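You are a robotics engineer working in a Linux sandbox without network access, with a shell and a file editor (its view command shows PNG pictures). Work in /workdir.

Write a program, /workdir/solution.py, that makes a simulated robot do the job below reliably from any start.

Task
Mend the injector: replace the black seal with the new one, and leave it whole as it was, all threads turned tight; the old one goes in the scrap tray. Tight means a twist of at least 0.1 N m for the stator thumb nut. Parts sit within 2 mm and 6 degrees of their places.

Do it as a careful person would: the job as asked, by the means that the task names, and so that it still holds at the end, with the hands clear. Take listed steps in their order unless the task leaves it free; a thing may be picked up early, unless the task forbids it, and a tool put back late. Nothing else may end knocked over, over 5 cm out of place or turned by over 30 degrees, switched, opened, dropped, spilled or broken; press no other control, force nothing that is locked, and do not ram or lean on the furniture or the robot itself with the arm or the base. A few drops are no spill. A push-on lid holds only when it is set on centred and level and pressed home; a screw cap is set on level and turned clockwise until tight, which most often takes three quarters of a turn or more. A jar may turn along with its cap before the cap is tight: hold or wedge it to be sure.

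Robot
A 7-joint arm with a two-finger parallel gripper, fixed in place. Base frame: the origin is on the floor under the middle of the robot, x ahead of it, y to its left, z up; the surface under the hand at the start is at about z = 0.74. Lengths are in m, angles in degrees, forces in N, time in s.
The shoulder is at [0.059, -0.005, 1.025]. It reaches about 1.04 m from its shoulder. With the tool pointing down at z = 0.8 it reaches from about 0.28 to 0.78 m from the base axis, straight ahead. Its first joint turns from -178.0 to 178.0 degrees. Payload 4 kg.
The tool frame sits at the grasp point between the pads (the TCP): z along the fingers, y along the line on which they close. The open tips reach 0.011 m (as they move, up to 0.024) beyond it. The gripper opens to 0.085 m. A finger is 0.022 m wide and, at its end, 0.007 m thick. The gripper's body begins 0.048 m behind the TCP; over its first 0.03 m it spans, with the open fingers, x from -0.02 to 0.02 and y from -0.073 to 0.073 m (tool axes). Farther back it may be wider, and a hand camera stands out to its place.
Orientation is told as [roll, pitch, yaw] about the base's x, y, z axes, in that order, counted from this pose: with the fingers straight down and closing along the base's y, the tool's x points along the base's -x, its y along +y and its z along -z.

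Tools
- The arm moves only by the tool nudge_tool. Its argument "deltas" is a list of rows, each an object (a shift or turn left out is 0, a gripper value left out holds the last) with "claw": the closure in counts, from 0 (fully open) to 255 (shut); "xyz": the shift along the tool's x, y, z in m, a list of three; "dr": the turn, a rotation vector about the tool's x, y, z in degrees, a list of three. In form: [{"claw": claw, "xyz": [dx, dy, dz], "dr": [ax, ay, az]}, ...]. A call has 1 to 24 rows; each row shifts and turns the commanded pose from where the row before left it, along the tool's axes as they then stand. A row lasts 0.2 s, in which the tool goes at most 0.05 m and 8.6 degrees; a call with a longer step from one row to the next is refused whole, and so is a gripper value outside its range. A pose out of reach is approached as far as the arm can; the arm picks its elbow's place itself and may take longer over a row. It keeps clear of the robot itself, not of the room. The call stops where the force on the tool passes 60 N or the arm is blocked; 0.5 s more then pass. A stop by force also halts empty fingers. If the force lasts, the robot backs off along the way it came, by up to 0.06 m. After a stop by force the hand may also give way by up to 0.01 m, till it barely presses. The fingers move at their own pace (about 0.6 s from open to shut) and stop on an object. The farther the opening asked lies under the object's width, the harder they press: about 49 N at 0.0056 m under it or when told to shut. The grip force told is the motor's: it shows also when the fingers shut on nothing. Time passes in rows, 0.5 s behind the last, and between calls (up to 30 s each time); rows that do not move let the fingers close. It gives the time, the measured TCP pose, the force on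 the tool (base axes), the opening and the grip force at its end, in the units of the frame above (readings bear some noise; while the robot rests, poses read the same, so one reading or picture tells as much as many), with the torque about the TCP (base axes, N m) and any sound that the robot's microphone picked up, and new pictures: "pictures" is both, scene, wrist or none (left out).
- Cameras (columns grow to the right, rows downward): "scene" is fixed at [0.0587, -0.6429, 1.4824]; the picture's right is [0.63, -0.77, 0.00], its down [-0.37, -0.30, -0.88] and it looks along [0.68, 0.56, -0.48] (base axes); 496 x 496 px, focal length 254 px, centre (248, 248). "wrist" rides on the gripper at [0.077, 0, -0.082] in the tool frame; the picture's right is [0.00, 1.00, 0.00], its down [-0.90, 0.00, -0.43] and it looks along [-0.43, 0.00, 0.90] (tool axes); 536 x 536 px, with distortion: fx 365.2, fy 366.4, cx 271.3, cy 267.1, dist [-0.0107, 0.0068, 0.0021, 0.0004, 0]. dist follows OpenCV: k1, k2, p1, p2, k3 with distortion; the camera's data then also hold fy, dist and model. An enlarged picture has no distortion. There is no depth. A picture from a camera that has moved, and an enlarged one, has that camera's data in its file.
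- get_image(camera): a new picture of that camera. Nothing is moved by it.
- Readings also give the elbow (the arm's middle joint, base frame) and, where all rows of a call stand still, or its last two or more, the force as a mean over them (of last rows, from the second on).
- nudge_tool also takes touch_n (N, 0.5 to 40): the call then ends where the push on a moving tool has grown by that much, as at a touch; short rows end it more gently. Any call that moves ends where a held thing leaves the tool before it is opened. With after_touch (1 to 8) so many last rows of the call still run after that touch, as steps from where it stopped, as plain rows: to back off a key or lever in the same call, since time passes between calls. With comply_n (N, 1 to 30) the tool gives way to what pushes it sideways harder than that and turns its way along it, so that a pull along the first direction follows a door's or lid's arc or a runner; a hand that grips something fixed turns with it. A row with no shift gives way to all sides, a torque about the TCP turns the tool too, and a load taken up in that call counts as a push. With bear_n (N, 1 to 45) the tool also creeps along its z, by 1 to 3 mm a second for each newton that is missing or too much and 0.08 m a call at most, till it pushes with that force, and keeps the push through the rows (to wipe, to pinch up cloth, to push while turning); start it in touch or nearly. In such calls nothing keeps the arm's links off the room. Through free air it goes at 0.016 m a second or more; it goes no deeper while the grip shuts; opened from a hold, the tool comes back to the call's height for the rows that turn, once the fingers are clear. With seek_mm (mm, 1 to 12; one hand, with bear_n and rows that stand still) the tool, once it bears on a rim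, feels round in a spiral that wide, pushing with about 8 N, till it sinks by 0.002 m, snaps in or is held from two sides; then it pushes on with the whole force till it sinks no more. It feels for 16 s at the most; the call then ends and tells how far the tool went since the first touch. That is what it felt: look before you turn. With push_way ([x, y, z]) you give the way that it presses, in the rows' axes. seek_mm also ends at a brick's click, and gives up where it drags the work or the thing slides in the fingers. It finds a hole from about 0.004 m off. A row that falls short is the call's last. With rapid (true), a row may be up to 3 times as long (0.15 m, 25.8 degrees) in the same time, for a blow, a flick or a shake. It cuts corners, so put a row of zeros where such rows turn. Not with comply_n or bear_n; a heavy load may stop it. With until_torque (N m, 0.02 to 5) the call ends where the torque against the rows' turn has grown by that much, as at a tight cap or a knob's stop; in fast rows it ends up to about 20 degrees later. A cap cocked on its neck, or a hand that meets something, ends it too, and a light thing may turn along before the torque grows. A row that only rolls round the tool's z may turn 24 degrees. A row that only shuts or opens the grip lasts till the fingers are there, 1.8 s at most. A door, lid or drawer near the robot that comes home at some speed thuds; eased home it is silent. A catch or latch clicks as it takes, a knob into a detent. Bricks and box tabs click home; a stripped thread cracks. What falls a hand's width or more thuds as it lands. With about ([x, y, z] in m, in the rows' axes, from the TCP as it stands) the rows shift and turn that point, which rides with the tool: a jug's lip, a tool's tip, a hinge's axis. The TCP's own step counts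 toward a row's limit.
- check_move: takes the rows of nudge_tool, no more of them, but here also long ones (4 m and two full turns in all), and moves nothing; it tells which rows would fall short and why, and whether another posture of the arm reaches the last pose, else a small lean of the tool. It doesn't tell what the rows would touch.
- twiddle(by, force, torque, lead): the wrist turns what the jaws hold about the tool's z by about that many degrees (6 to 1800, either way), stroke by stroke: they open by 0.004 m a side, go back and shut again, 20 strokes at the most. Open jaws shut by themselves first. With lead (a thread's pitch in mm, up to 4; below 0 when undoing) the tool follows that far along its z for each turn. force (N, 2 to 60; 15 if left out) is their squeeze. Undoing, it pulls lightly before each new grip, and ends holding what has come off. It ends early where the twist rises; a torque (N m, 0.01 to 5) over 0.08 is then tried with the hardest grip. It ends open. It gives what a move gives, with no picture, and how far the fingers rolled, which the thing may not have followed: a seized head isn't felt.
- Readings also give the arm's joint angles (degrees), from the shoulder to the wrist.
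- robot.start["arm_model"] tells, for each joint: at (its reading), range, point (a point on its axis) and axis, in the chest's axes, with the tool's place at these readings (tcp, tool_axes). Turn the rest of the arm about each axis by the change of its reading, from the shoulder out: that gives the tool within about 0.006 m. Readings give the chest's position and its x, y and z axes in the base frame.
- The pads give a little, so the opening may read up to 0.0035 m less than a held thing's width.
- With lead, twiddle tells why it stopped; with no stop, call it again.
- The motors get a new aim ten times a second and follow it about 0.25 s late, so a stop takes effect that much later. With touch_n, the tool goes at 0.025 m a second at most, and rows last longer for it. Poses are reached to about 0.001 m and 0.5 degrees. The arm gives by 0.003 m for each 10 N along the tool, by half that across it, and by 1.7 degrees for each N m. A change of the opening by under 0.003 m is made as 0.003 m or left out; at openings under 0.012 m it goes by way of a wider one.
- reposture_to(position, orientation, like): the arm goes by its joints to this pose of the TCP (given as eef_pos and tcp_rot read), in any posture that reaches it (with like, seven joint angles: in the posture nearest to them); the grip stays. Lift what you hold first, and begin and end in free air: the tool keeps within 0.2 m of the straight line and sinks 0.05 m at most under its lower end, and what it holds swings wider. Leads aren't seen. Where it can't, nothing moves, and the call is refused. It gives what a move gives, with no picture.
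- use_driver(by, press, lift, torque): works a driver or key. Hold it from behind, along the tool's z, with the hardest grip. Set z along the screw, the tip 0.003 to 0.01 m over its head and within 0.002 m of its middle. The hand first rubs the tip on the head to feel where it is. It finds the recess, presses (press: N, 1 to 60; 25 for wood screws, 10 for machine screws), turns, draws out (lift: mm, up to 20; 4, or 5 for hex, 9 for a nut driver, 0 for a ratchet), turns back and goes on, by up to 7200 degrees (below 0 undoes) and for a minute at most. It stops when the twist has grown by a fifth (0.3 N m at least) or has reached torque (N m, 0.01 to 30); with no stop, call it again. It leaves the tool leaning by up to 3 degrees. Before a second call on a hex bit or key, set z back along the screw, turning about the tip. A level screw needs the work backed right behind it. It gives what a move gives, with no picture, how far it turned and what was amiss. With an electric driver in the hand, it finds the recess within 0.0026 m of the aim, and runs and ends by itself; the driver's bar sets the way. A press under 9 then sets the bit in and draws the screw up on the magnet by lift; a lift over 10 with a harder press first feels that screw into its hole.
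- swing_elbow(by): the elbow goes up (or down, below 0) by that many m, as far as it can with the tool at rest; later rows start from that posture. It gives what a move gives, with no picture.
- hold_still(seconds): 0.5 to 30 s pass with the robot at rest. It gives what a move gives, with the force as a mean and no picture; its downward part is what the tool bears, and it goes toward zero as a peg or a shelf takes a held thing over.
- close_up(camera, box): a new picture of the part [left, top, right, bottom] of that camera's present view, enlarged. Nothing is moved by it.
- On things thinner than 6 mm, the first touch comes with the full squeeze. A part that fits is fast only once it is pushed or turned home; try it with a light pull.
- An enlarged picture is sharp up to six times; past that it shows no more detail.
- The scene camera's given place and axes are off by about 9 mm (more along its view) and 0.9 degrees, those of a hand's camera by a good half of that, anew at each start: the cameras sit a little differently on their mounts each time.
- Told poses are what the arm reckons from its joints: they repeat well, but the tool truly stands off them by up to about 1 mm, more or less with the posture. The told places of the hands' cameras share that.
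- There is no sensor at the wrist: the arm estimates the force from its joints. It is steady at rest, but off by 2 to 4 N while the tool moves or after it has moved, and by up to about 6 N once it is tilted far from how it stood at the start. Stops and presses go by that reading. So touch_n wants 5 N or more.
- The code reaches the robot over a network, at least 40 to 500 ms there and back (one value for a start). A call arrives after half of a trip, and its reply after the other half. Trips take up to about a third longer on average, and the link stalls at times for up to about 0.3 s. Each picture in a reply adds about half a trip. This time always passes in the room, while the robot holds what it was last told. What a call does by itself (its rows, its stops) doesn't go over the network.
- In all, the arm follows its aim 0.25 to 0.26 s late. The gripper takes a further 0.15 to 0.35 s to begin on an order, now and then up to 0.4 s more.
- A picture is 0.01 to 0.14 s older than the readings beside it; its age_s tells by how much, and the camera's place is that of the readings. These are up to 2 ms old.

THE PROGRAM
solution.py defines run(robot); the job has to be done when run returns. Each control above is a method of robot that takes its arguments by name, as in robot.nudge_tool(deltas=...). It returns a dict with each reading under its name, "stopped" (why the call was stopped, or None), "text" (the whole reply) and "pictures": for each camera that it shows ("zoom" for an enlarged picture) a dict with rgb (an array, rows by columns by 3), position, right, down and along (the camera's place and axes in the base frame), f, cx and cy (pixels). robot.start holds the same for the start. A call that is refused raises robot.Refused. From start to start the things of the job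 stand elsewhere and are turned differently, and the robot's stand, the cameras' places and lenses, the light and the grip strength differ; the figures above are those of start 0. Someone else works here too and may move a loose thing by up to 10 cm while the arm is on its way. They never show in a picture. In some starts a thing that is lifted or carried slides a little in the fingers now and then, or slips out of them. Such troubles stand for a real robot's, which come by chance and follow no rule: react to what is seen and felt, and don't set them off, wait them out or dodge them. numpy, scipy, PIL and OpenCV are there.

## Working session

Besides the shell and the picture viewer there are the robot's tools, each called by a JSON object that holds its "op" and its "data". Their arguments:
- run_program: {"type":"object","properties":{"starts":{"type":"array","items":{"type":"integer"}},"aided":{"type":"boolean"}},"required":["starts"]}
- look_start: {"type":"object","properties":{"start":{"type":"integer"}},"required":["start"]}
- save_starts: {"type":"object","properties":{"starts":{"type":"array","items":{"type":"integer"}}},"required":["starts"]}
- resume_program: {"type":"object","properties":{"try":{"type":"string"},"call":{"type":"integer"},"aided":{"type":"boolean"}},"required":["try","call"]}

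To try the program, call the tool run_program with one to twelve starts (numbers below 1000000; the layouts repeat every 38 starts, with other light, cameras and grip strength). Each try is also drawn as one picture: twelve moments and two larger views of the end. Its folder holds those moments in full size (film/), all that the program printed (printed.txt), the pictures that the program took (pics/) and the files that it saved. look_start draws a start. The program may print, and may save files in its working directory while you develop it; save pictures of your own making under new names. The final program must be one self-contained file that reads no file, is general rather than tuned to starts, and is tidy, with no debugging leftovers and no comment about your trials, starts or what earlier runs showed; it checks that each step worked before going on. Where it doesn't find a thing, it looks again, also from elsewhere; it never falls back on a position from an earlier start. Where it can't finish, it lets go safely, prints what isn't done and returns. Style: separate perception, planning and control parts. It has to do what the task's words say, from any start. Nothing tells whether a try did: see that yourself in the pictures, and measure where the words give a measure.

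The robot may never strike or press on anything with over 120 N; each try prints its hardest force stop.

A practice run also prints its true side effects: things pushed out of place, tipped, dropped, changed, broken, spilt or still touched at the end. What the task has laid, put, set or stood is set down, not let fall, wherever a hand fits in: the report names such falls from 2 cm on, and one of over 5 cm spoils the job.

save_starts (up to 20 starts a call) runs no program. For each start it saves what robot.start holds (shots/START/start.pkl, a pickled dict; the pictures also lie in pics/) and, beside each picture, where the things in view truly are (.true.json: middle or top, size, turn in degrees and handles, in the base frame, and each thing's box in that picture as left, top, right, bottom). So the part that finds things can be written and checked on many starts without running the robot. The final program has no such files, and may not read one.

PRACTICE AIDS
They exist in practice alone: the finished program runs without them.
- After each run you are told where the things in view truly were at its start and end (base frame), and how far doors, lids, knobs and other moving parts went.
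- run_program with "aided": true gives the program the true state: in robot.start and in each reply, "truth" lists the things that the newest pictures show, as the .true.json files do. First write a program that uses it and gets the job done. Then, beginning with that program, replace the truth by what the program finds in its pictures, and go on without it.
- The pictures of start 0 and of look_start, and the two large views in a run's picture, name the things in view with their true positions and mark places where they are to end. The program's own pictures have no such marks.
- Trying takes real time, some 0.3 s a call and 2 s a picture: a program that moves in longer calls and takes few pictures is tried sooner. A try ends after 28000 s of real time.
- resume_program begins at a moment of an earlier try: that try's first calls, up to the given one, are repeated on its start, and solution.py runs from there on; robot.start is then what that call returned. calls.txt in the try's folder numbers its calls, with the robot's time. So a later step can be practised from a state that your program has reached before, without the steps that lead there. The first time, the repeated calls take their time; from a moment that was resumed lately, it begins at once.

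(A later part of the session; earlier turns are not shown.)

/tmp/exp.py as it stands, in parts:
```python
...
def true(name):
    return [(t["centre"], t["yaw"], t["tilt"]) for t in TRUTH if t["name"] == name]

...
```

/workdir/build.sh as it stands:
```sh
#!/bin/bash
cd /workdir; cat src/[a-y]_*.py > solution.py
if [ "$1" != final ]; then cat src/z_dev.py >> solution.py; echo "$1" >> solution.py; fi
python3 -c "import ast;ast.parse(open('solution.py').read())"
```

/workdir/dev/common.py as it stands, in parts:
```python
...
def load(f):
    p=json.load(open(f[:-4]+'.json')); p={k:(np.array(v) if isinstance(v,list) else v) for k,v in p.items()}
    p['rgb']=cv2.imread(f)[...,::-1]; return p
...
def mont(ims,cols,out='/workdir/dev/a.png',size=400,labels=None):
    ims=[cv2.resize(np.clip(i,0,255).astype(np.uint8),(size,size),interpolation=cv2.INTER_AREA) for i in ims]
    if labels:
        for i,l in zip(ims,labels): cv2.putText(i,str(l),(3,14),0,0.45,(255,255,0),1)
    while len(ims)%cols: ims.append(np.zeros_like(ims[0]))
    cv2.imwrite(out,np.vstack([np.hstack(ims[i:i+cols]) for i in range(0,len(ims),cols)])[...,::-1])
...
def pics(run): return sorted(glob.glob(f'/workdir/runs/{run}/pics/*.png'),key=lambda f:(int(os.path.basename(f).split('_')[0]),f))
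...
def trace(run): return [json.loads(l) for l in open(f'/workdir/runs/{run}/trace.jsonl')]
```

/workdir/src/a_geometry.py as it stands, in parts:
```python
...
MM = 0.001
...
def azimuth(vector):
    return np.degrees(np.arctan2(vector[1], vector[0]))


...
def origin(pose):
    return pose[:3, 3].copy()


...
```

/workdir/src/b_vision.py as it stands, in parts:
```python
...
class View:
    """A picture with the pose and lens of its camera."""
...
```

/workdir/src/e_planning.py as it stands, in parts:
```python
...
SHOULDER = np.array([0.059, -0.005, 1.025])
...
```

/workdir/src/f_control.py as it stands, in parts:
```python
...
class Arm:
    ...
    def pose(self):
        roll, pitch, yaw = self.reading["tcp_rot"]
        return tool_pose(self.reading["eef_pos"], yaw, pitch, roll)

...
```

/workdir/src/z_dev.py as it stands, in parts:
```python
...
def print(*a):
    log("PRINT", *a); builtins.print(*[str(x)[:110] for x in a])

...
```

{"op": "save_starts", "data": {"starts": [520,521,522,523,524,525,526,527,528,529,530,531,532,533,534,535,536,537,70,146]}}

```text
shots/520: start.pkl, pics/000_scene.true.json, pics/000_wrist.true.json
shots/521: start.pkl, pics/000_scene.true.json, pics/000_wrist.true.json
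shots/522: start.pkl, pics/000_scene.true.json, pics/000_wrist.true.json
shots/523: start.pkl, pics/000_scene.true.json, pics/000_wrist.true.json
shots/524: start.pkl, pics/000_scene.true.json, pics/000_wrist.true.json
shots/525: start.pkl, pics/000_scene.true.json, pics/000_wrist.true.json
shots/526: start.pkl, pics/000_scene.true.json, pics/000_wrist.true.json
shots/527: start.pkl, pics/000_scene.true.json, pics/000_wrist.true.json
shots/528: start.pkl, pics/000_scene.true.json, pics/000_wrist.true.json
shots/529: start.pkl, pics/000_scene.true.json, pics/000_wrist.true.json
shots/530: start.pkl, pics/000_scene.true.json, pics/000_wrist.true.json
shots/531: start.pkl, pics/000_scene.true.json, pics/000_wrist.true.json
shots/532: start.pkl, pics/000_scene.true.json, pics/000_wrist.true.json
shots/533: start.pkl, pics/000_scene.true.json, pics/000_wrist.true.json
shots/534: start.pkl, pics/000_scene.true.json, pics/000_wrist.true.json
shots/535: start.pkl, pics/000_scene.true.json, pics/000_wrist.true.json
shots/536: start.pkl, pics/000_scene.true.json, pics/000_wrist.true.json
shots/537: start.pkl, pics/000_scene.true.json, pics/000_wrist.true.json
shots/70: start.pkl, pics/000_scene.true.json, pics/000_wrist.true.json
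shots/146: start.pkl, pics/000_scene.true.json, pics/000_wrist.true.json
```

```bash
cd /workdir && cat > dev/t23.py <<'E'
import pickle,glob,json,os,sys,numpy as np
def info(s):
    st=pickle.load(open(f'/workdir/shots/{s}/start.pkl','rb')); th={}
    for c in ('scene','wrist'):
        for t in json.load(open(f'/workdir/shots/{s}/pics/000_{c}.true.json'))['things']: th[t['name']]=t
    f=lambda n:'(%.2f %.2f)'%tuple(th[n]['centre'][:2]) if n in th else '-'
    return '%3d hand %.2f %.2f cam %s valve %s seal %s'%(s,*st['eef_pos'][:2],np.round(st['pictures']['scene']['position'],2),f('valve stand'),f('new seal'))
S=sorted(int(x) for x in os.listdir('/workdir/shots'))
for k in map(int,sys.argv[1:]):
    for s in S:
        if s%38==k: print(info(s))
    print()
E
python3 dev/t23.py 24 25 26 32 33 6 7
```

```text
 24 hand 0.45 0.06 cam [0.23 0.49 1.32] valve (0.57 0.41) seal (0.31 0.63)
100 hand 0.44 0.25 cam [0.23 0.65 1.48] valve (0.57 0.41) seal (0.31 0.63)
518 hand 0.45 0.11 cam [0.22 0.5  1.48] valve (0.57 0.41) seal (0.31 0.63)

 25 hand 0.18 0.33 cam [0.4  0.64 1.32] valve (0.66 0.35) seal (0.34 0.52)
101 hand 0.44 0.14 cam [0.06 0.64 1.48] valve (0.66 0.35) seal (0.34 0.52)
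519 hand 0.45 -0.10 cam [0.23 0.64 1.32] valve (0.66 0.35) seal (0.34 0.52)

 26 hand 0.11 0.36 cam [0.22 0.5  1.32] valve (0.29 0.53) seal (-0.14 0.49)
102 hand 0.46 0.29 cam [0.4  0.49 1.48] valve (0.29 0.53) seal (-0.14 0.49)
520 hand 0.10 0.45 cam [0.4  0.64 1.48] valve (0.29 0.53) seal (-0.14 0.49)

 32 hand 0.38 0.30 cam [0.05 0.5  1.48] valve (0.15 0.46) seal (-0.14 0.51)
 70 hand 0.11 0.45 cam [0.4  0.64 1.48] valve (0.15 0.46) seal (-0.14 0.51)
108 hand -0.19 0.32 cam [0.05 0.65 1.48] valve (0.15 0.46) seal (-0.14 0.51)
146 hand 0.37 0.28 cam [0.05 0.64 1.32] valve (0.15 0.46) seal (-0.14 0.51)
526 hand -0.12 0.36 cam [0.21 0.5  1.32] valve (0.15 0.46) seal (-0.14 0.51)

 33 hand 0.35 0.30 cam [0.05 0.5  1.48] valve (0.24 0.46) seal (-0.13 0.56)
109 hand -0.06 0.37 cam [0.05 0.5  1.32] valve (0.24 0.46) seal (-0.13 0.56)
527 hand 0.12 0.45 cam [0.39 0.65 1.32] valve (0.24 0.46) seal (-0.13 0.56)

  6 hand 0.12 0.44 cam [0.39 0.5  1.32] valve (0.52 0.27) seal (0.27 0.52)
500 hand 0.53 -0.02 cam [0.22 0.64 1.48] valve (0.52 0.27) seal (0.27 0.52)

  7 hand 0.27 0.42 cam [0.22 0.65 1.48] valve (0.61 0.36) seal (0.36 0.49)
501 hand 0.46 0.24 cam [ 0.05 -0.49  1.32] valve (0.61 0.36) seal (0.36 0.49)
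```

```bash
cd /workdir && python3 - <<'E'
exec(open('dev/common.py').read())
import collections
seen=collections.defaultdict(list)
for run in sorted(os.listdir('runs')):
    f=glob.glob(f'runs/{run}/pics/000_scene.json')
    if not f: continue
    c=json.load(open(f[0]))['position']
    key=(round(round(c[0]/0.17)*0.17+0.05,2),round(c[1]/0.16)*16,round(c[2]/0.165*1)*0.165)
    n=-1
    if os.path.exists(f'runs/{run}/trace.jsonl'):
        tr=trace(run); n=sum(any(k.startswith('out of') and 'body' in str(v) for k,v in r.items()) for r in tr)
    seen[tuple(np.round(key,2))].append(run[9:]+('' if n==0 else '?' if n<0 else '!%d'%n))
for k in sorted(seen): print(np.array(k),sorted(set(seen[k])))
cams=collections.Counter()
for s in os.listdir('shots'):
    c=json.load(open(f'shots/{s}/pics/000_scene.json'))['position']
    cams[tuple(np.round((round(round(c[0]/0.17)*0.17+0.05,2),round(c[1]/0.16)*16,round(c[2]/0.165*1)*0.165),2).tolist())]+=1
print(sorted(cams.items()))
E
python3 dev/t23.py $(seq 0 37) | grep . | awk '{printf "%s:(%s,%s) ",$1,$3,$4}'
```

```text
[  0.05 -64.     1.32] ['92']
[  0.05 -64.     1.48] ['0', '0?']
[  0.05 -48.     1.32] ['110', '110?', '31']
[  0.05 -48.     1.48] ['2']
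[ 0.05 48.    1.32] ['106', '106?', '109?']
[ 0.05 48.    1.48] ['71']
[ 0.05 64.    1.32] ['12', '37', '68', '74', '78', '84', '89', '91', '94']
[ 0.05 64.    1.48] ['101', '101?', '105?', '107', '107?', '108', '108!6', '108?', '85', '87']
[  0.22 -64.     1.32] ['22', '9']
[  0.22 -48.     1.32] ['36?']
[  0.22 -48.     1.48] ['14?', '47']
[ 0.22 48.    1.32] ['103', '103?', '13']
[ 0.22 48.    1.48] ['104?', '11', '67', '80']
[ 0.22 64.    1.32] ['5', '60', '63']
[ 0.22 64.    1.48] ['10', '100?', '3', '4', '72', '7?', '93']
[  0.39 -48.     1.32] ['20']
[  0.39 -48.     1.48] ['38', '82']
[ 0.39 48.    1.32] ['111?', '6']
[ 0.39 48.    1.48] ['102?']
[ 0.39 64.    1.32] ['1', '1?', '59', '8']
[ 0.39 64.    1.48] ['48', '61']
[((0.05, -64.0, 1.32), 1), ((0.05, -64.0, 1.48), 5), ((0.05, -48.0, 1.32), 5), ((0.05, -48.0, 1.48), 3), ((0.05, 48.0, 1.32), 4), ((0.05, 48.0, 1.48), 3), ((0.05, 64.0, 1.32), 8), ((0.05, 64.0, 1.48), 5), ((0.22, -64.0, 1.32), 3), ((0.22, -48.0, 1.32), 3), ((0.22, -48.0, 1.48), 3), ((0.22, 48.0, 1.32), 8), ((0.22, 48.0, 1.48), 5), ((0.22, 64.0, 1.32), 5), ((0.22, 64.0, 1.48), 7), ((0.39, -64.0, 1.48), 1), ((0.39, -48.0, 1.32), 1), ((0.39, -48.0, 1.48), 3), ((0.39, 48.0, 1.32), 3), ((0.39, 48.0, 1.48), 2), ((0.39, 64.0, 1.32), 5), ((0.39, 64.0, 1.48), 7)]
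0:(0.42,-0.19) 532:(0.44,-0.32) 1:(0.26,0.38) 533:(0.33,0.28) 2:(0.42,0.14) 534:(0.27,0.37) 3:(0.51,0.13) 535:(0.46,0.05) 4:(0.01,0.46) 536:(0.17,0.43) 5:(0.16,0.34) 537:(0.11,0.45) 6:(0.12,0.44) 500:(0.53,-0.02) 7:(0.27,0.42) 501:(0.46,0.24) 8:(0.14,0.44) 502:(0.37,0.27) 9:(0.22,0.40) 503:(0.18,0.33) 10:(0.46,-0.05) 504:(0.33,0.30) 11:(0.52,-0.04) 505:(0.44,0.12) 12:(0.46,-0.13) 506:(0.45,0.31) 13:(0.51,-0.20) 507:(0.43,0.24) 14:(0.48,-0.16) 508:(0.18,-0.41) 15:(0.43,-0.15) 509:(0.41,0.18) 16:(0.44,0.15) 510:(0.20,0.41) 17:(0.48,-0.17) 511:(0.47,-0.02) 18:(0.47,-0.07) 512:(0.33,0.32) 19:(0.14,0.44) 513:(0.53,-0.14) 20:(0.18,0.33) 514:(0.45,-0.07) 21:(0.46,0.29) 515:(0.44,0.12) 22:(0.32,0.33) 516:(0.46,-0.07) 23:(0.51,-0.18) 517:(0.45,-0.07) 24:(0.45,0.06) 100:(0.44,0.25) 518:(0.45,0.11) 25:(0.18,0.33) 101:(0.44,0.14) 519:(0.45,-0.10) 26:(0.11,0.36) 102:(0.46,0.29) 520:(0.10,0.45) 27:(0.45,0.08) 103:(0.43,0.16) 521:(0.13,0.35) 28:(0.33,0.37) 104:(0.47,-0.06) 522:(0.11,0.36) 29:(0.48,-0.01) 105:(0.27,0.35) 523:(0.24,0.38) 30:(0.45,0.07) 106:(0.45,0.09) 524:(0.45,0.14) 31:(0.48,-0.11) 107:(0.20,0.42) 525:(0.34,0.31) 32:(0.38,0.30) 70:(0.11,0.45) 108:(-0.19,0.32) 146:(0.37,0.28) 526:(-0.12,0.36) 33:(0.35,0.30) 109:(-0.06,0.37) 527:(0.12,0.45) 34:(0.13,0.35) 110:(0.34,0.30) 528:(0.46,-0.03) 35:(0.13,0.35) 111:(0.28,0.36) 529:(0.29,0.36) 36:(0.26,0.38) 530:(0.45,0.07) 37:(0.27,0.42) 531:(0.25,0.36) 
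```

```bash
cd /workdir && python3 - <<'E'
exec(open('dev/common.py').read())
S=[108,526,24,26,25,109,146,6,0]
mont([cv2.imread(f'shots/{s}/pics/000_scene.png')[...,::-1] for s in S],3,size=440,labels=['%d %s'%(s,np.round(json.load(open(f'shots/{s}/pics/000_scene.json'))['position'],2)) for s in S])
E
```

```text
(no output)
```

View /workdir/dev/a.png

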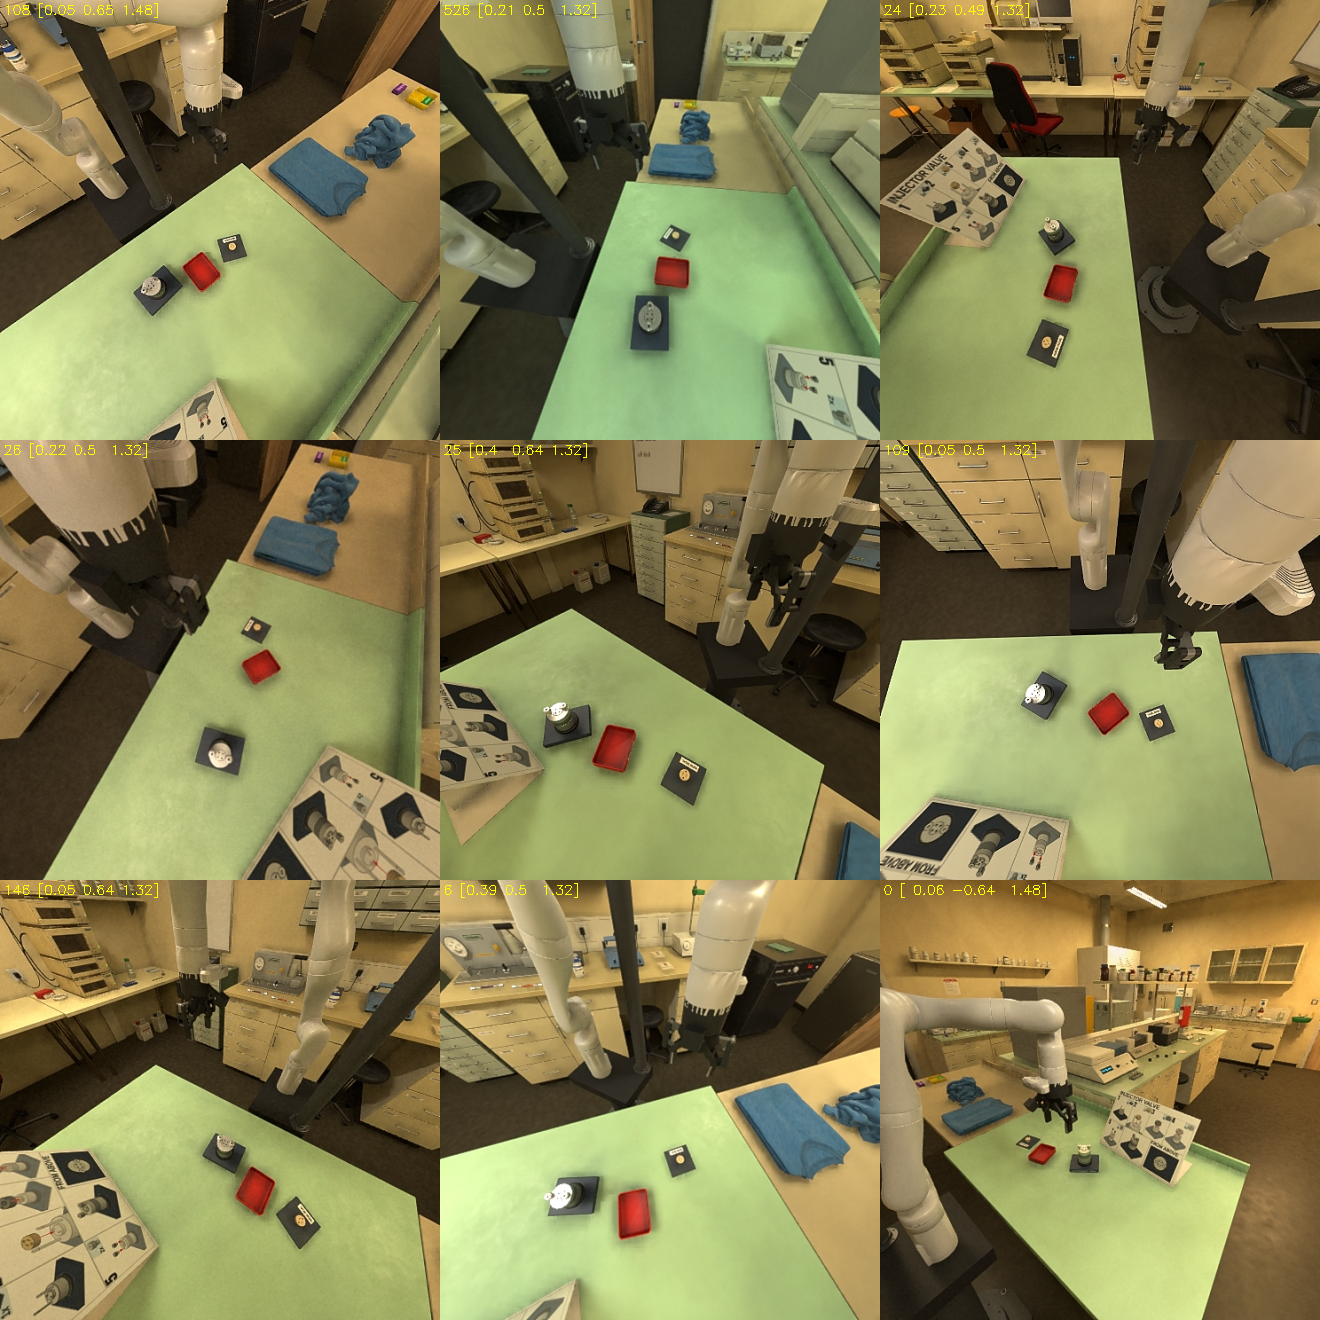

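```bash
cd /workdir && python3 - <<'E'
exec(open('dev/common.py').read())
P=[(109,(279.6,193.9)),(526,(161,278)),(108,(180,231)),(6,((640-440)*1.127,(1090-880)*1.127))]
A=np.zeros((3,3));b=np.zeros(3)
for s,u in P:
    vw=View(load(f'shots/{s}/pics/000_scene.png')); d=vw.pose[:3,:3]@np.r_[(np.array(u)-vw.centre)/vw.focal,1]; d/=np.linalg.norm(d)
    M=np.eye(3)-np.outer(d,d); A+=M; b+=M@origin(vw.pose)
m=np.linalg.solve(A,b); print(m,azimuth(m-SHOULDER))
E
ls runs/020_start107/pics | grep png | tr '\n' ' '; echo; cat runs/020_start107/pics/$(ls runs/020_start107/pics | grep json | sed -n 20p); grep -c . runs/020_start107/calls.txt; grep -v nudge runs/020_start107/calls.txt | awk '{printf "%s:%s:%s ",$1,$2,substr($4,1,2)}'
```

```text
[-0.077  0.104  0.598] 141.19276006198643
000_scene.png 000_wrist.png 004_wrist.png 007_wrist.png 009_zoom.png 012_zoom.png 014_zoom.png 017_zoom.png 019_zoom.png 058_zoom.png 060_wrist.png 064_zoom.png 073_zoom.png 106_zoom.png 108_wrist.png 112_zoom.png 113_zoom.png 122_zoom.png 135_zoom.png 137_wrist.png 140_zoom.png 149_zoom.png 161_zoom.png 163_wrist.png 167_zoom.png 175_zoom.png 193_zoom.png 195_wrist.png 199_zoom.png 208_wrist.png 211_zoom.png 214_zoom.png 222_zoom.png 225_zoom.png 228_zoom.png 242_zoom.png 245_zoom.png 248_zoom.png 262_zoom.png 264_zoom.png 267_zoom.png 282_zoom.png 284_zoom.png 287_zoom.png 299_zoom.png 301_zoom.png 304_zoom.png 319_zoom.png 322_zoom.png 325_zoom.png 341_zoom.png 344_zoom.png 351_zoom.png 361_zoom.png 362_zoom.png 370_zoom.png 372_zoom.png 375_zoom.png 411_zoom.png 415_zoom.png 424_zoom.png 426_zoom.png 429_zoom.png 464_zoom.png 
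{"position": [0.3958, 0.3057, 0.9786], "right": [0.9797, -0.2004, 0.0015], "down": [-0.1819, -0.8862, 0.4262], "along": [-0.0841, -0.4178, -0.9046], "f": 365.2, "cx": 271.3, "cy": 267.1, "fy": 366.4, "dist": [-0.0107, 0.0068, 0.0021, 0.0004, 0], "model": "radial", "age_s": 0.017}430
1:6.5:re 3:9.4:ge 5:12.9:ge 7:15.8:cl 9:22.6:cl 11:26.2:cl 13:29.9:cl 15:33.8:cl 39:135.8:cl 41:141.2:ge 44:147.3:cl 52:159.6:cl 77:263.5:cl 79:267.8:ge 82:273.9:cl 83:274.4:cl 91:288.9:cl 103:305.2:cl 105:307.9:ge 108:314.2:cl 116:326.3:cl 127:343.4:cl 129:346.2:ge 132:352.6:cl 140:365.8:cl 157:386.3:cl 159:389.4:ge 162:395.8:cl 171:409.5:ge 173:412.8:cl 176:420.8:cl 184:432.4:cl 186:436.1:cl 189:442.2:cl 203:458.9:cl 205:462.0:cl 208:469.4:cl 221:486.8:cl 223:489.5:cl 226:493.3:cl 240:511.7:cl 242:514.1:cl 245:522.0:cl 256:538.4:cl 258:541.0:cl 261:544.8:cl 276:564.0:cl 278:566.6:cl 281:572.2:cl 297:592.0:cl 299:597.9:cl 302:603.7:ho 306:609.3:cl 309:614.9:ho 312:619.3:ho 316:626.9:cl 317:627.4:cl 324:637.1:cl 326:642.5:cl 329:646.5:cl 357:762.3:tw 358:775.6:tw 362:781.7:cl 365:787.3:cl 374:800.2:cl 376:805.1:cl 379:808.7:cl 406:934.3:tw 407:946.6:tw 411:952.1:cl 424:978.0:tw 425:984.6:tw 427:987.9:ho 
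```

```bash
cd /workdir && cat > dev/pv.py <<'E'
exec(open('dev/common.py').read())
ims=[];lab=[]
for a in sys.argv[1:]:
    run,ps=a.split(':')
    for p in ps.split(','):
        f=glob.glob(f'runs/{run}/pics/{int(p):03d}_*.png')[0]; j=json.load(open(f[:-4]+'.json'))
        ims.append(cv2.imread(f)[...,::-1]); lab.append('%s %s %s'%(run[9:],p,np.round(j['position'],2)))
mont(ims,4 if len(ims)>6 else 3,size=360 if len(ims)>6 else 440,labels=lab)
E
python3 dev/pv.py 020_start107:341,344,351,361,362,370; sed -n 297,320p runs/020_start107/calls.txt | tr '\n' ';'; ls runs/020_start107/film
```

```text
297 592.0 s close_up;298 597.6 s nudge_tool;299 597.9 s close_up;300 600.0 s nudge_tool;301 601.9 s nudge_tool;302 603.7 s hold_still;303 605.1 s nudge_tool;304 606.9 s nudge_tool;305 609.0 s nudge_tool;306 609.3 s close_up;307 611.1 s nudge_tool;308 613.1 s nudge_tool;309 614.9 s hold_still;310 616.3 s nudge_tool;311 617.5 s nudge_tool;312 619.3 s hold_still;313 620.7 s nudge_tool;314 621.7 s nudge_tool;315 626.6 s nudge_tool;316 626.9 s close_up;317 627.4 s close_up;318 629.3 s nudge_tool;319 630.4 s nudge_tool;320 632.6 s nudge_tool;00_0s.png
01_41s.png
02_80s.png
03_104s.png
04_163s.png
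05_237s.png
06_334s.png
07_459s.png
08_629s.png
09_743s.png
10_871s.png
11_993s.png
```

View /workdir/dev/a.png

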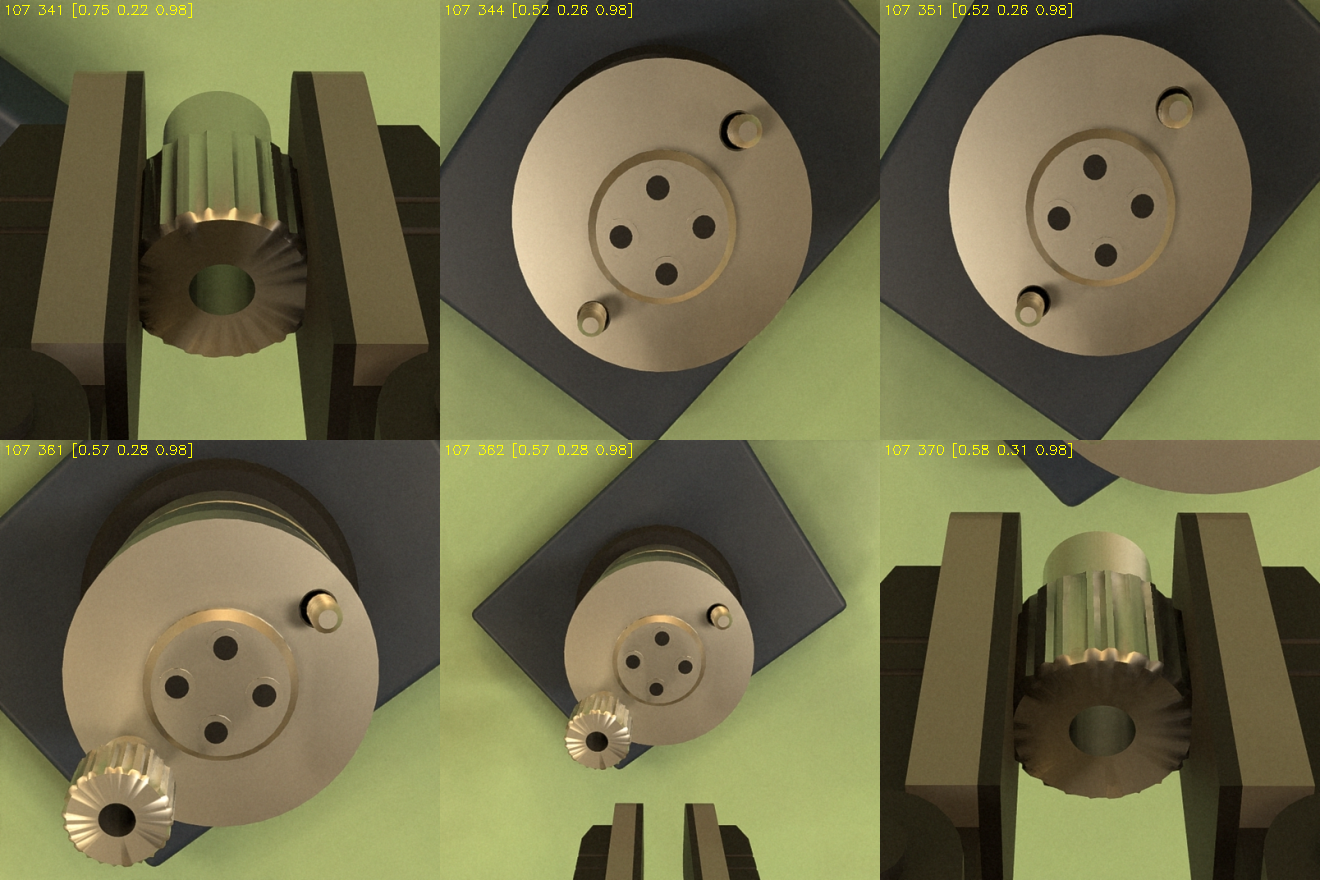

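```bash
cd /workdir && cat > dev/cl.sh <<'E'
#!/bin/bash
# cl.sh run : picture calls and hold_still calls with picture numbers
python3 - $1 <<'P'
import sys,glob,os
run=sys.argv[1]; pics=sorted({int(os.path.basename(f).split('_')[0]) for f in glob.glob(f'/workdir/runs/{run}/pics/*.png')})[1:]
out=[]
for l in open(f'/workdir/runs/{run}/calls.txt'):
    n,t,_,c=l.split()[:4]
    if c in('close_up','get_image'): out.append('%s%d'%(c[0],pics.pop(0)))
    elif c=='hold_still': out.append('\n** call %s t%s'%(n,t))
    elif c in ('twiddle','reposture_to'): out.append(c[:2])
print(' '.join(out))
P
E
chmod +x dev/cl.sh; for s in 106 110 101 103; do echo "== $s"; dev/cl.sh 020_start$s | cut -c1-420; done
```

```text
== 106
re g4 g7 c9 c12 c14 c17 c19 c65 g67 c71 c80 c112 g114 c117 c126 c143 g145 c149 c157 c171 g173 c177 c186 
** call 162 t372.4 c202 c213 g215 c218 g228 c231 c234 c245 c247 c250 
** call 212 t442.3 g254 c258 
** call 225 t462.8 c268 c271 c279 c281 c284 c299 c301 c304 c324 c326 c329 c341 c343 c347 c363 c365 c368 c383 c385 c388 c404 c406 c409 tw tw c447 c450 c458 c460 c463 tw tw c503 tw tw 
** call 462 t973.0
== 110
re g4 g6 g9 c11 c14 c16 c19 c21 c59 g61 c65 c75 c108 g110 c114 c123 c133 g137 c140 c149 c157 g160 c163 c171 
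** call 150 t375.6 c191 c199 g201 c205 g214 c216 c220 c231 c233 c236 c245 c247 c250 c260 c262 c265 c280 c282 c285 
** call 244 t509.8 c289 g293 c294 c296 c299 c306 c308 c312 c326 c328 c331 c341 c343 c346 
** call 312 t617.9 g361 c364 
** call 324 t639.0 c373 c377 c387 c389 c392 tw tw c429 c432 c439 c441 c444 tw tw tw c471 tw tw 
** call 433 t1079.4
== 101
re g4 g7 c9 c12 c14 c17 c19 c59 g61 c65 c74 c113 g115 c118 c127 c141 g143 c147 c155 c168 c169 g172 c176 c184 c198 g200 c203 g213 c215 c218 c238 c240 c244 c251 c263 c276 c282 c295 c307 
** call 271 t549.4 g315 c319 
** call 284 t572.7 c329 c332 c344 c346 c349 c363 c365 c368 
** call 339 t653.5 c388 g391 c392 c394 g405 c415 c417 
** call 391 t742.6 c442 g445 c446 c447 c448 c449 c450 c451 c452 c454 c455 c456 c457 c458 c459 c460 c461 g463 c464 c465 c466 c467 c468 c469 g471 c472 c474 c475 c476 c477 c478 c479 c480 c481 c482 c483 c484 c485 c486 c487 c488 c489 c490 c491 c492 c493 c495 c496 c497 c498 g500 c501 c502 c503 c504 g506 c507 c508 c509 c510 c511 c512 c513 c514 c515 c516 c518 c519 c520 c521 c522 c523 c524 c525 c526 c527 c528 c529 c530 c531 c
** call 505 t984.4 c560 g563 c564 c565 c566 c567 c569 c570 c571 c572 c573 c574 c575 c576 c577 c578 c579 g581 c582 c583 c584 c585 c586 c587 g589 c590 c591 c592 c593 c594 c595 c596 c597 c598 c599 c601 c602 c603 c604 c605 c606 c607 c608 c609 c610 c611 c612 c613 c614 c615 g617 c618 c619 c620 c621 g623 c624 c625 c626 c627 c628 c629 c630 c631 c632 c634 c635 c636 c637 c638 c639 c640 c641 c642 c643 c644 c645 c646 c647 c648 c
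** call 617 t1191.9 c676 g679 c680 c681 c682 c683 c684 c685 c686 c687 c688 c689 c690 c691 c692 c693 c694 g697 c698 c699 c700 c701 c702 c703 g705 c706 c707 c708 c709 c710 c711 c712 c713 c714 c715 c716 c717 c718 c719 c720 c721 c722 c723 c724 c725 c726 c727 c728 c729 c730 g732 c733 c734 c735 c736 g739 c740 c741 c742 c743 c744 c745 c746 c747 c748 c749 c750 c751 c752 c753 c754 c755 c756 c757 c758 c759 c760 c761 c762 c763 
** call 729 t1399.0 c791 g794 c795 c796 c797 c798 c799 c800 c801 c802 c803 c804 c805 c806 c807 c808 c809 g811 c812 c813 c814 c815 c816 c817 g820 c821 c822 c823 c824 c825 c826 c827 c828 c829 c830 c831 c832 c833 c834 c835 c836 c837 c838 c839 c840 c841 c842 c843 c844 c845 g847 c848 c849 c850 c851 g853 c854 c855 c856 c857 c858 c859 c861 c862 c863 c864 c865 c866 c867 c868 c869 c870 c871 c872 c873 c874 c875 c876 c877 c878 
** call 841 t1609.2
== 103
re g4 g6 c9 c12 c14 c17 c19 c53 g55 c59 c68 c101 g103 c107 c116 c125 g127 c131 
** call 107 t285.5 c139 c142 
** call 128 t316.4 c161 c165 c172 g174 c177 c186 c196 g198 c201 c210 c220 g222 c226 g235 c237 c241 c248 c250 c253 c268 c270 c273 
** call 247 t486.3 c288 c291 c301 c303 c306 c321 c323 c326 
** call 301 t553.6 c345 c347 g362 c373 c375 g390 c412 c415 c430 
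** call 389 t693.5 c437 g440 c441 c443 c446 c454 c456 c459 c474 c476 c479 
** call 442 t758.6 c491 g495 c496 c498 g508 c519 c521 g534 c544 c548 c561 c563 c566 tw tw c603 c606 c621 c623 c626 tw tw c658 tw tw 
** call 614 t1222.4
```

```bash
cd /workdir && python3 dev/pv.py 020_start106:186,202,213,250 020_start110:171,191,346,364 020_start101:368,388,391,392,394,405,415,417; sed -n 150,164p runs/020_start106/calls.txt | tr '\n' ';'; echo; sed -n 138,151p runs/020_start110/calls.txt | tr '\n' ';'; echo; sed -n 368,393p runs/020_start101/calls.txt | tr '\n' ';'
```

```text
150 358.4 s nudge_tool;151 358.5 s close_up;152 359.9 s nudge_tool;153 362.6 s nudge_tool;154 363.4 s nudge_tool;155 364.8 s nudge_tool;156 365.6 s nudge_tool;157 366.4 s nudge_tool;158 367.1 s nudge_tool;159 368.5 s nudge_tool;160 370.0 s nudge_tool;161 370.8 s nudge_tool;162 372.4 s hold_still;163 373.5 s nudge_tool;164 376.9 s nudge_tool;
138 362.9 s nudge_tool;139 363.7 s nudge_tool;140 365.1 s nudge_tool;141 365.9 s nudge_tool;142 366.8 s nudge_tool;143 367.6 s nudge_tool;144 368.4 s nudge_tool;145 369.2 s nudge_tool;146 370.0 s nudge_tool;147 371.5 s nudge_tool;148 373.1 s nudge_tool;149 373.9 s nudge_tool;150 375.6 s hold_still;151 376.6 s nudge_tool;
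368 705.9 s nudge_tool;369 706.1 s close_up;370 710.2 s nudge_tool;371 710.4 s close_up;372 713.3 s nudge_tool;373 718.7 s nudge_tool;374 719.7 s nudge_tool;375 720.6 s nudge_tool;376 721.6 s nudge_tool;377 722.5 s nudge_tool;378 723.5 s nudge_tool;379 725.2 s nudge_tool;380 726.1 s nudge_tool;381 727.1 s nudge_tool;382 728.0 s nudge_tool;383 729.0 s nudge_tool;384 729.9 s nudge_tool;385 730.8 s nudge_tool;386 731.8 s nudge_tool;387 733.6 s nudge_tool;388 735.2 s nudge_tool;389 737.5 s nudge_tool;390 740.8 s nudge_tool;391 742.6 s hold_still;392 743.9 s nudge_tool;393 744.9 s nudge_tool;
```

View /workdir/dev/a.png

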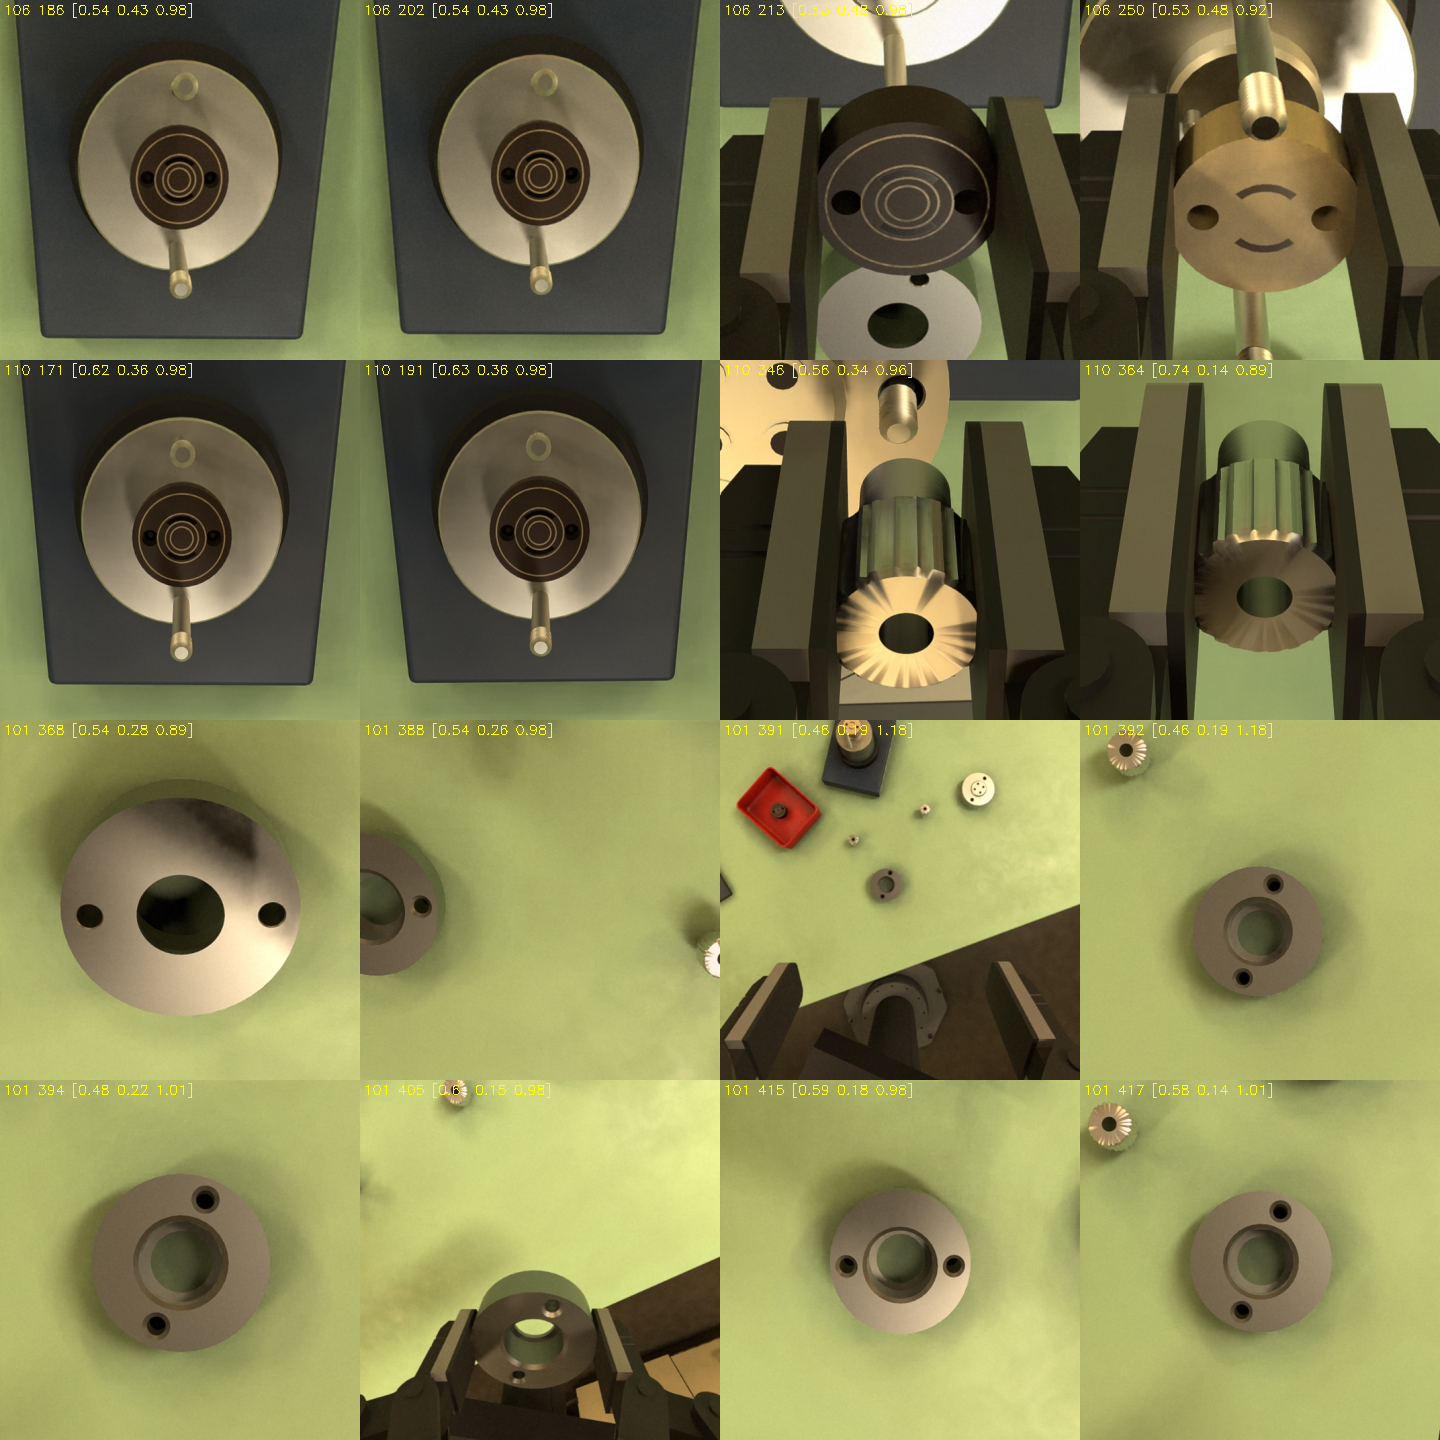

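```bash
cd /workdir && ./build.sh "
def run(robot):
    builtins.print(robot.start['text'][:700])
"; python3 - <<'E'
exec(open('dev/common.py').read())
for run in sorted(os.listdir('runs')):
    if run[:3] not in('017','021') or not os.path.exists(f'runs/{run}/trace.jsonl'): continue
    tr=[r for r in trace(run) if 'eef_pos' in r]
    for i,r in enumerate(tr):
        if r['by'][:2]==['send','grip'] and 'lift_off' in r['by'] and 0.015<r['finger_gap']<0.03:
            print(run[:3],run[9:],'gap %.1f z %.1f'%(r['finger_gap']/MM,r['eef_pos'][2]/MM),np.round(tr[i-1]['contact_force']),np.round(r['contact_force']),np.round(tr[i+1]['contact_force']),np.round((np.array(r['eef_pos'])-tr[i-1]['eef_pos'])/MM,1), 'pitch %.0f'%r['tcp_rot'][1])
E
```

```text
017 74 gap 24.8 z 830.8 [-2.  2.  0.] [-2.  2.  0.] [-2.  1. -1.] [0.1 0.2 0.5] pitch 0
017 78 gap 24.8 z 829.0 [-0. -1.  0.] [ 0. -1.  0.] [ 0. -0. -3.] [ 0.1 -0.1  0.2] pitch 0
017 80 gap 24.9 z 830.0 [-0. -2.  0.] [-2. -2.  1.] [ 0. -2. -0.] [-0.8 -0.3  0.3] pitch 0
017 82 gap 24.8 z 829.9 [-0. -0.  0.] [ 0. -0.  1.] [ 0. -1. -1.] [0.  0.  0.3] pitch 0
017 84 gap 25.2 z 829.2 [ 2.  2. -1.] [ 1.  1. -0.] [ 1.  3. -2.] [-0.1 -0.1  0. ] pitch -0
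017 85 gap 24.9 z 830.1 [-0. -1. -3.] [-0. -1. -3.] [-1. -2. -4.] [ 0.1  0.  -0.1] pitch -0
017 87 gap 24.9 z 830.9 [ 1. -1.  2.] [ 1. -1.  2.] [ 1. -0.  1.] [ 0.1 -0.1  0. ] pitch 0
017 89 gap 24.8 z 830.0 [0. 0. 1.] [ 1. -0.  1.] [-0. -2.  0.] [ 0.4 -0.2  0.2] pitch 0
017 91 gap 24.9 z 830.3 [0. 1. 1.] [0. 1. 1.] [-0. -1. -2.] [0.1 0.1 0.5] pitch -0
017 92 gap 24.8 z 830.3 [-2.  1. -2.] [-1.  2. -2.] [-2.  3. -2.] [0.4 0.3 0.4] pitch -0
017 93 gap 25.2 z 829.9 [0. 1. 2.] [-2.  0.  2.] [-0.  0. -2.] [-0.6  0.3  0.7] pitch 0
017 94 gap 24.7 z 829.0 [1. 1. 1.] [-3.  1.  1.] [-1.  1. -1.] [-0.5  0.4  0.2] pitch -0
021 101 gap 24.8 z 830.0 [-2. -0.  1.] [-2. -1.  2.] [-1.  0. -1.] [ 0.4 -0.2  0.8] pitch 0
021 103 gap 24.9 z 830.1 [-0.  0. -2.] [-1. -0. -1.] [-1. -1. -2.] [0.5 0.4 0.4] pitch 0
021 106 gap 24.9 z 830.0 [ 1. -0. -0.] [-0. -1.  0.] [ 1.  0. -1.] [-0.2 -0.1  0.4] pitch 0
021 107 gap 24.8 z 829.5 [-1.  1. -1.] [-2.  1.  0.] [-1.  1. -1.] [-0.2 -0.2  0.1] pitch -0
021 110 gap 25.3 z 830.2 [0. 1. 0.] [-1. -1.  1.] [ 0.  1. -2.] [-0.5  0.2  0.7] pitch 0
```

{"op": "resume_program", "data": {"try": "020_start110", "call": 148}}

```text
start 110: the program ran to its end; ended at 373 s after 0 calls; force stops 0; side effects: wj valve stand is still touched; wj seal worn is still touched; picture: runs/026_start110/film.png
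truly, at the start (base frame, m): valve stand middle [0.629, 0.341, 0.791], turned -73.0 degrees; new seal middle [0.329, 0.517, 0.759], turned -36.0 degrees; stator ring middle [0.629, 0.341, 0.811], turned -73.0 degrees; stator head middle [0.629, 0.341, 0.827], turned -73.0 degrees; stator thumb nut middle [0.623, 0.361, 0.846], turned -73.0 degrees; stator thumb nut middle [0.635, 0.321, 0.846], turned -73.0 degrees; scrap top [0.454, 0.45, 0.744], turned -56.0 degrees; scrap tray middle [0.454, 0.45, 0.754], turned -56.0 degrees; seal board middle [0.329, 0.517, 0.747], turned -36.0 degrees
truly, at the end (base frame, m): valve stand middle [0.629, 0.341, 0.791], turned -73.0 degrees; stator ring middle [0.413, 0.335, 0.749], turned -60.0 degrees; stator head middle [0.623, 0.178, 0.75], turned -83.0 degrees; stator thumb nut middle [0.531, 0.226, 0.751], turned 4.0 degrees; black seal middle [0.629, 0.341, 0.813], turned -73.0 degrees; scrap top [0.454, 0.45, 0.744], turned -56.0 degrees; scrap tray middle [0.454, 0.45, 0.754], turned -56.0 degrees; valve leaflet middle [0.934, 0.375, 0.873], turned -39.0 degrees; seal board middle [0.329, 0.517, 0.747], turned -36.0 degrees; basket base middle [0.551, 0.325, 0.451], turned -45.0 degrees
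t: 373.1
eef_pos: [0.6292, 0.3413, 0.8285]
tcp_rot: [-0.2, 0.5, -73.0]
contact_force: [-1.5, -1.3, 1.2]
wrist_torque: [0.29, -0.3, 0.05]
finger_gap: 0.025
grasp_force: 38.2
joint angles: [18.4, 65.1, -38.9, 46.7, 35.2, 76.9, 60.8]
elbow: [0.423, 0.1129, 1.2049]
joints allow a turn about the tool's z of: [260.0, -120.0]
chest position: [0.0001, -0.0, 1.0249]
chest axes: [[1.0, 0.0, 0.0], [0.0, 1.0, 0.0], [0.0, 0.0, 1.0]]
stopped in row 3: the force on the tool changed by as much as was asked; the commanded pose now lies on the row's line, as far along as the tool got
```

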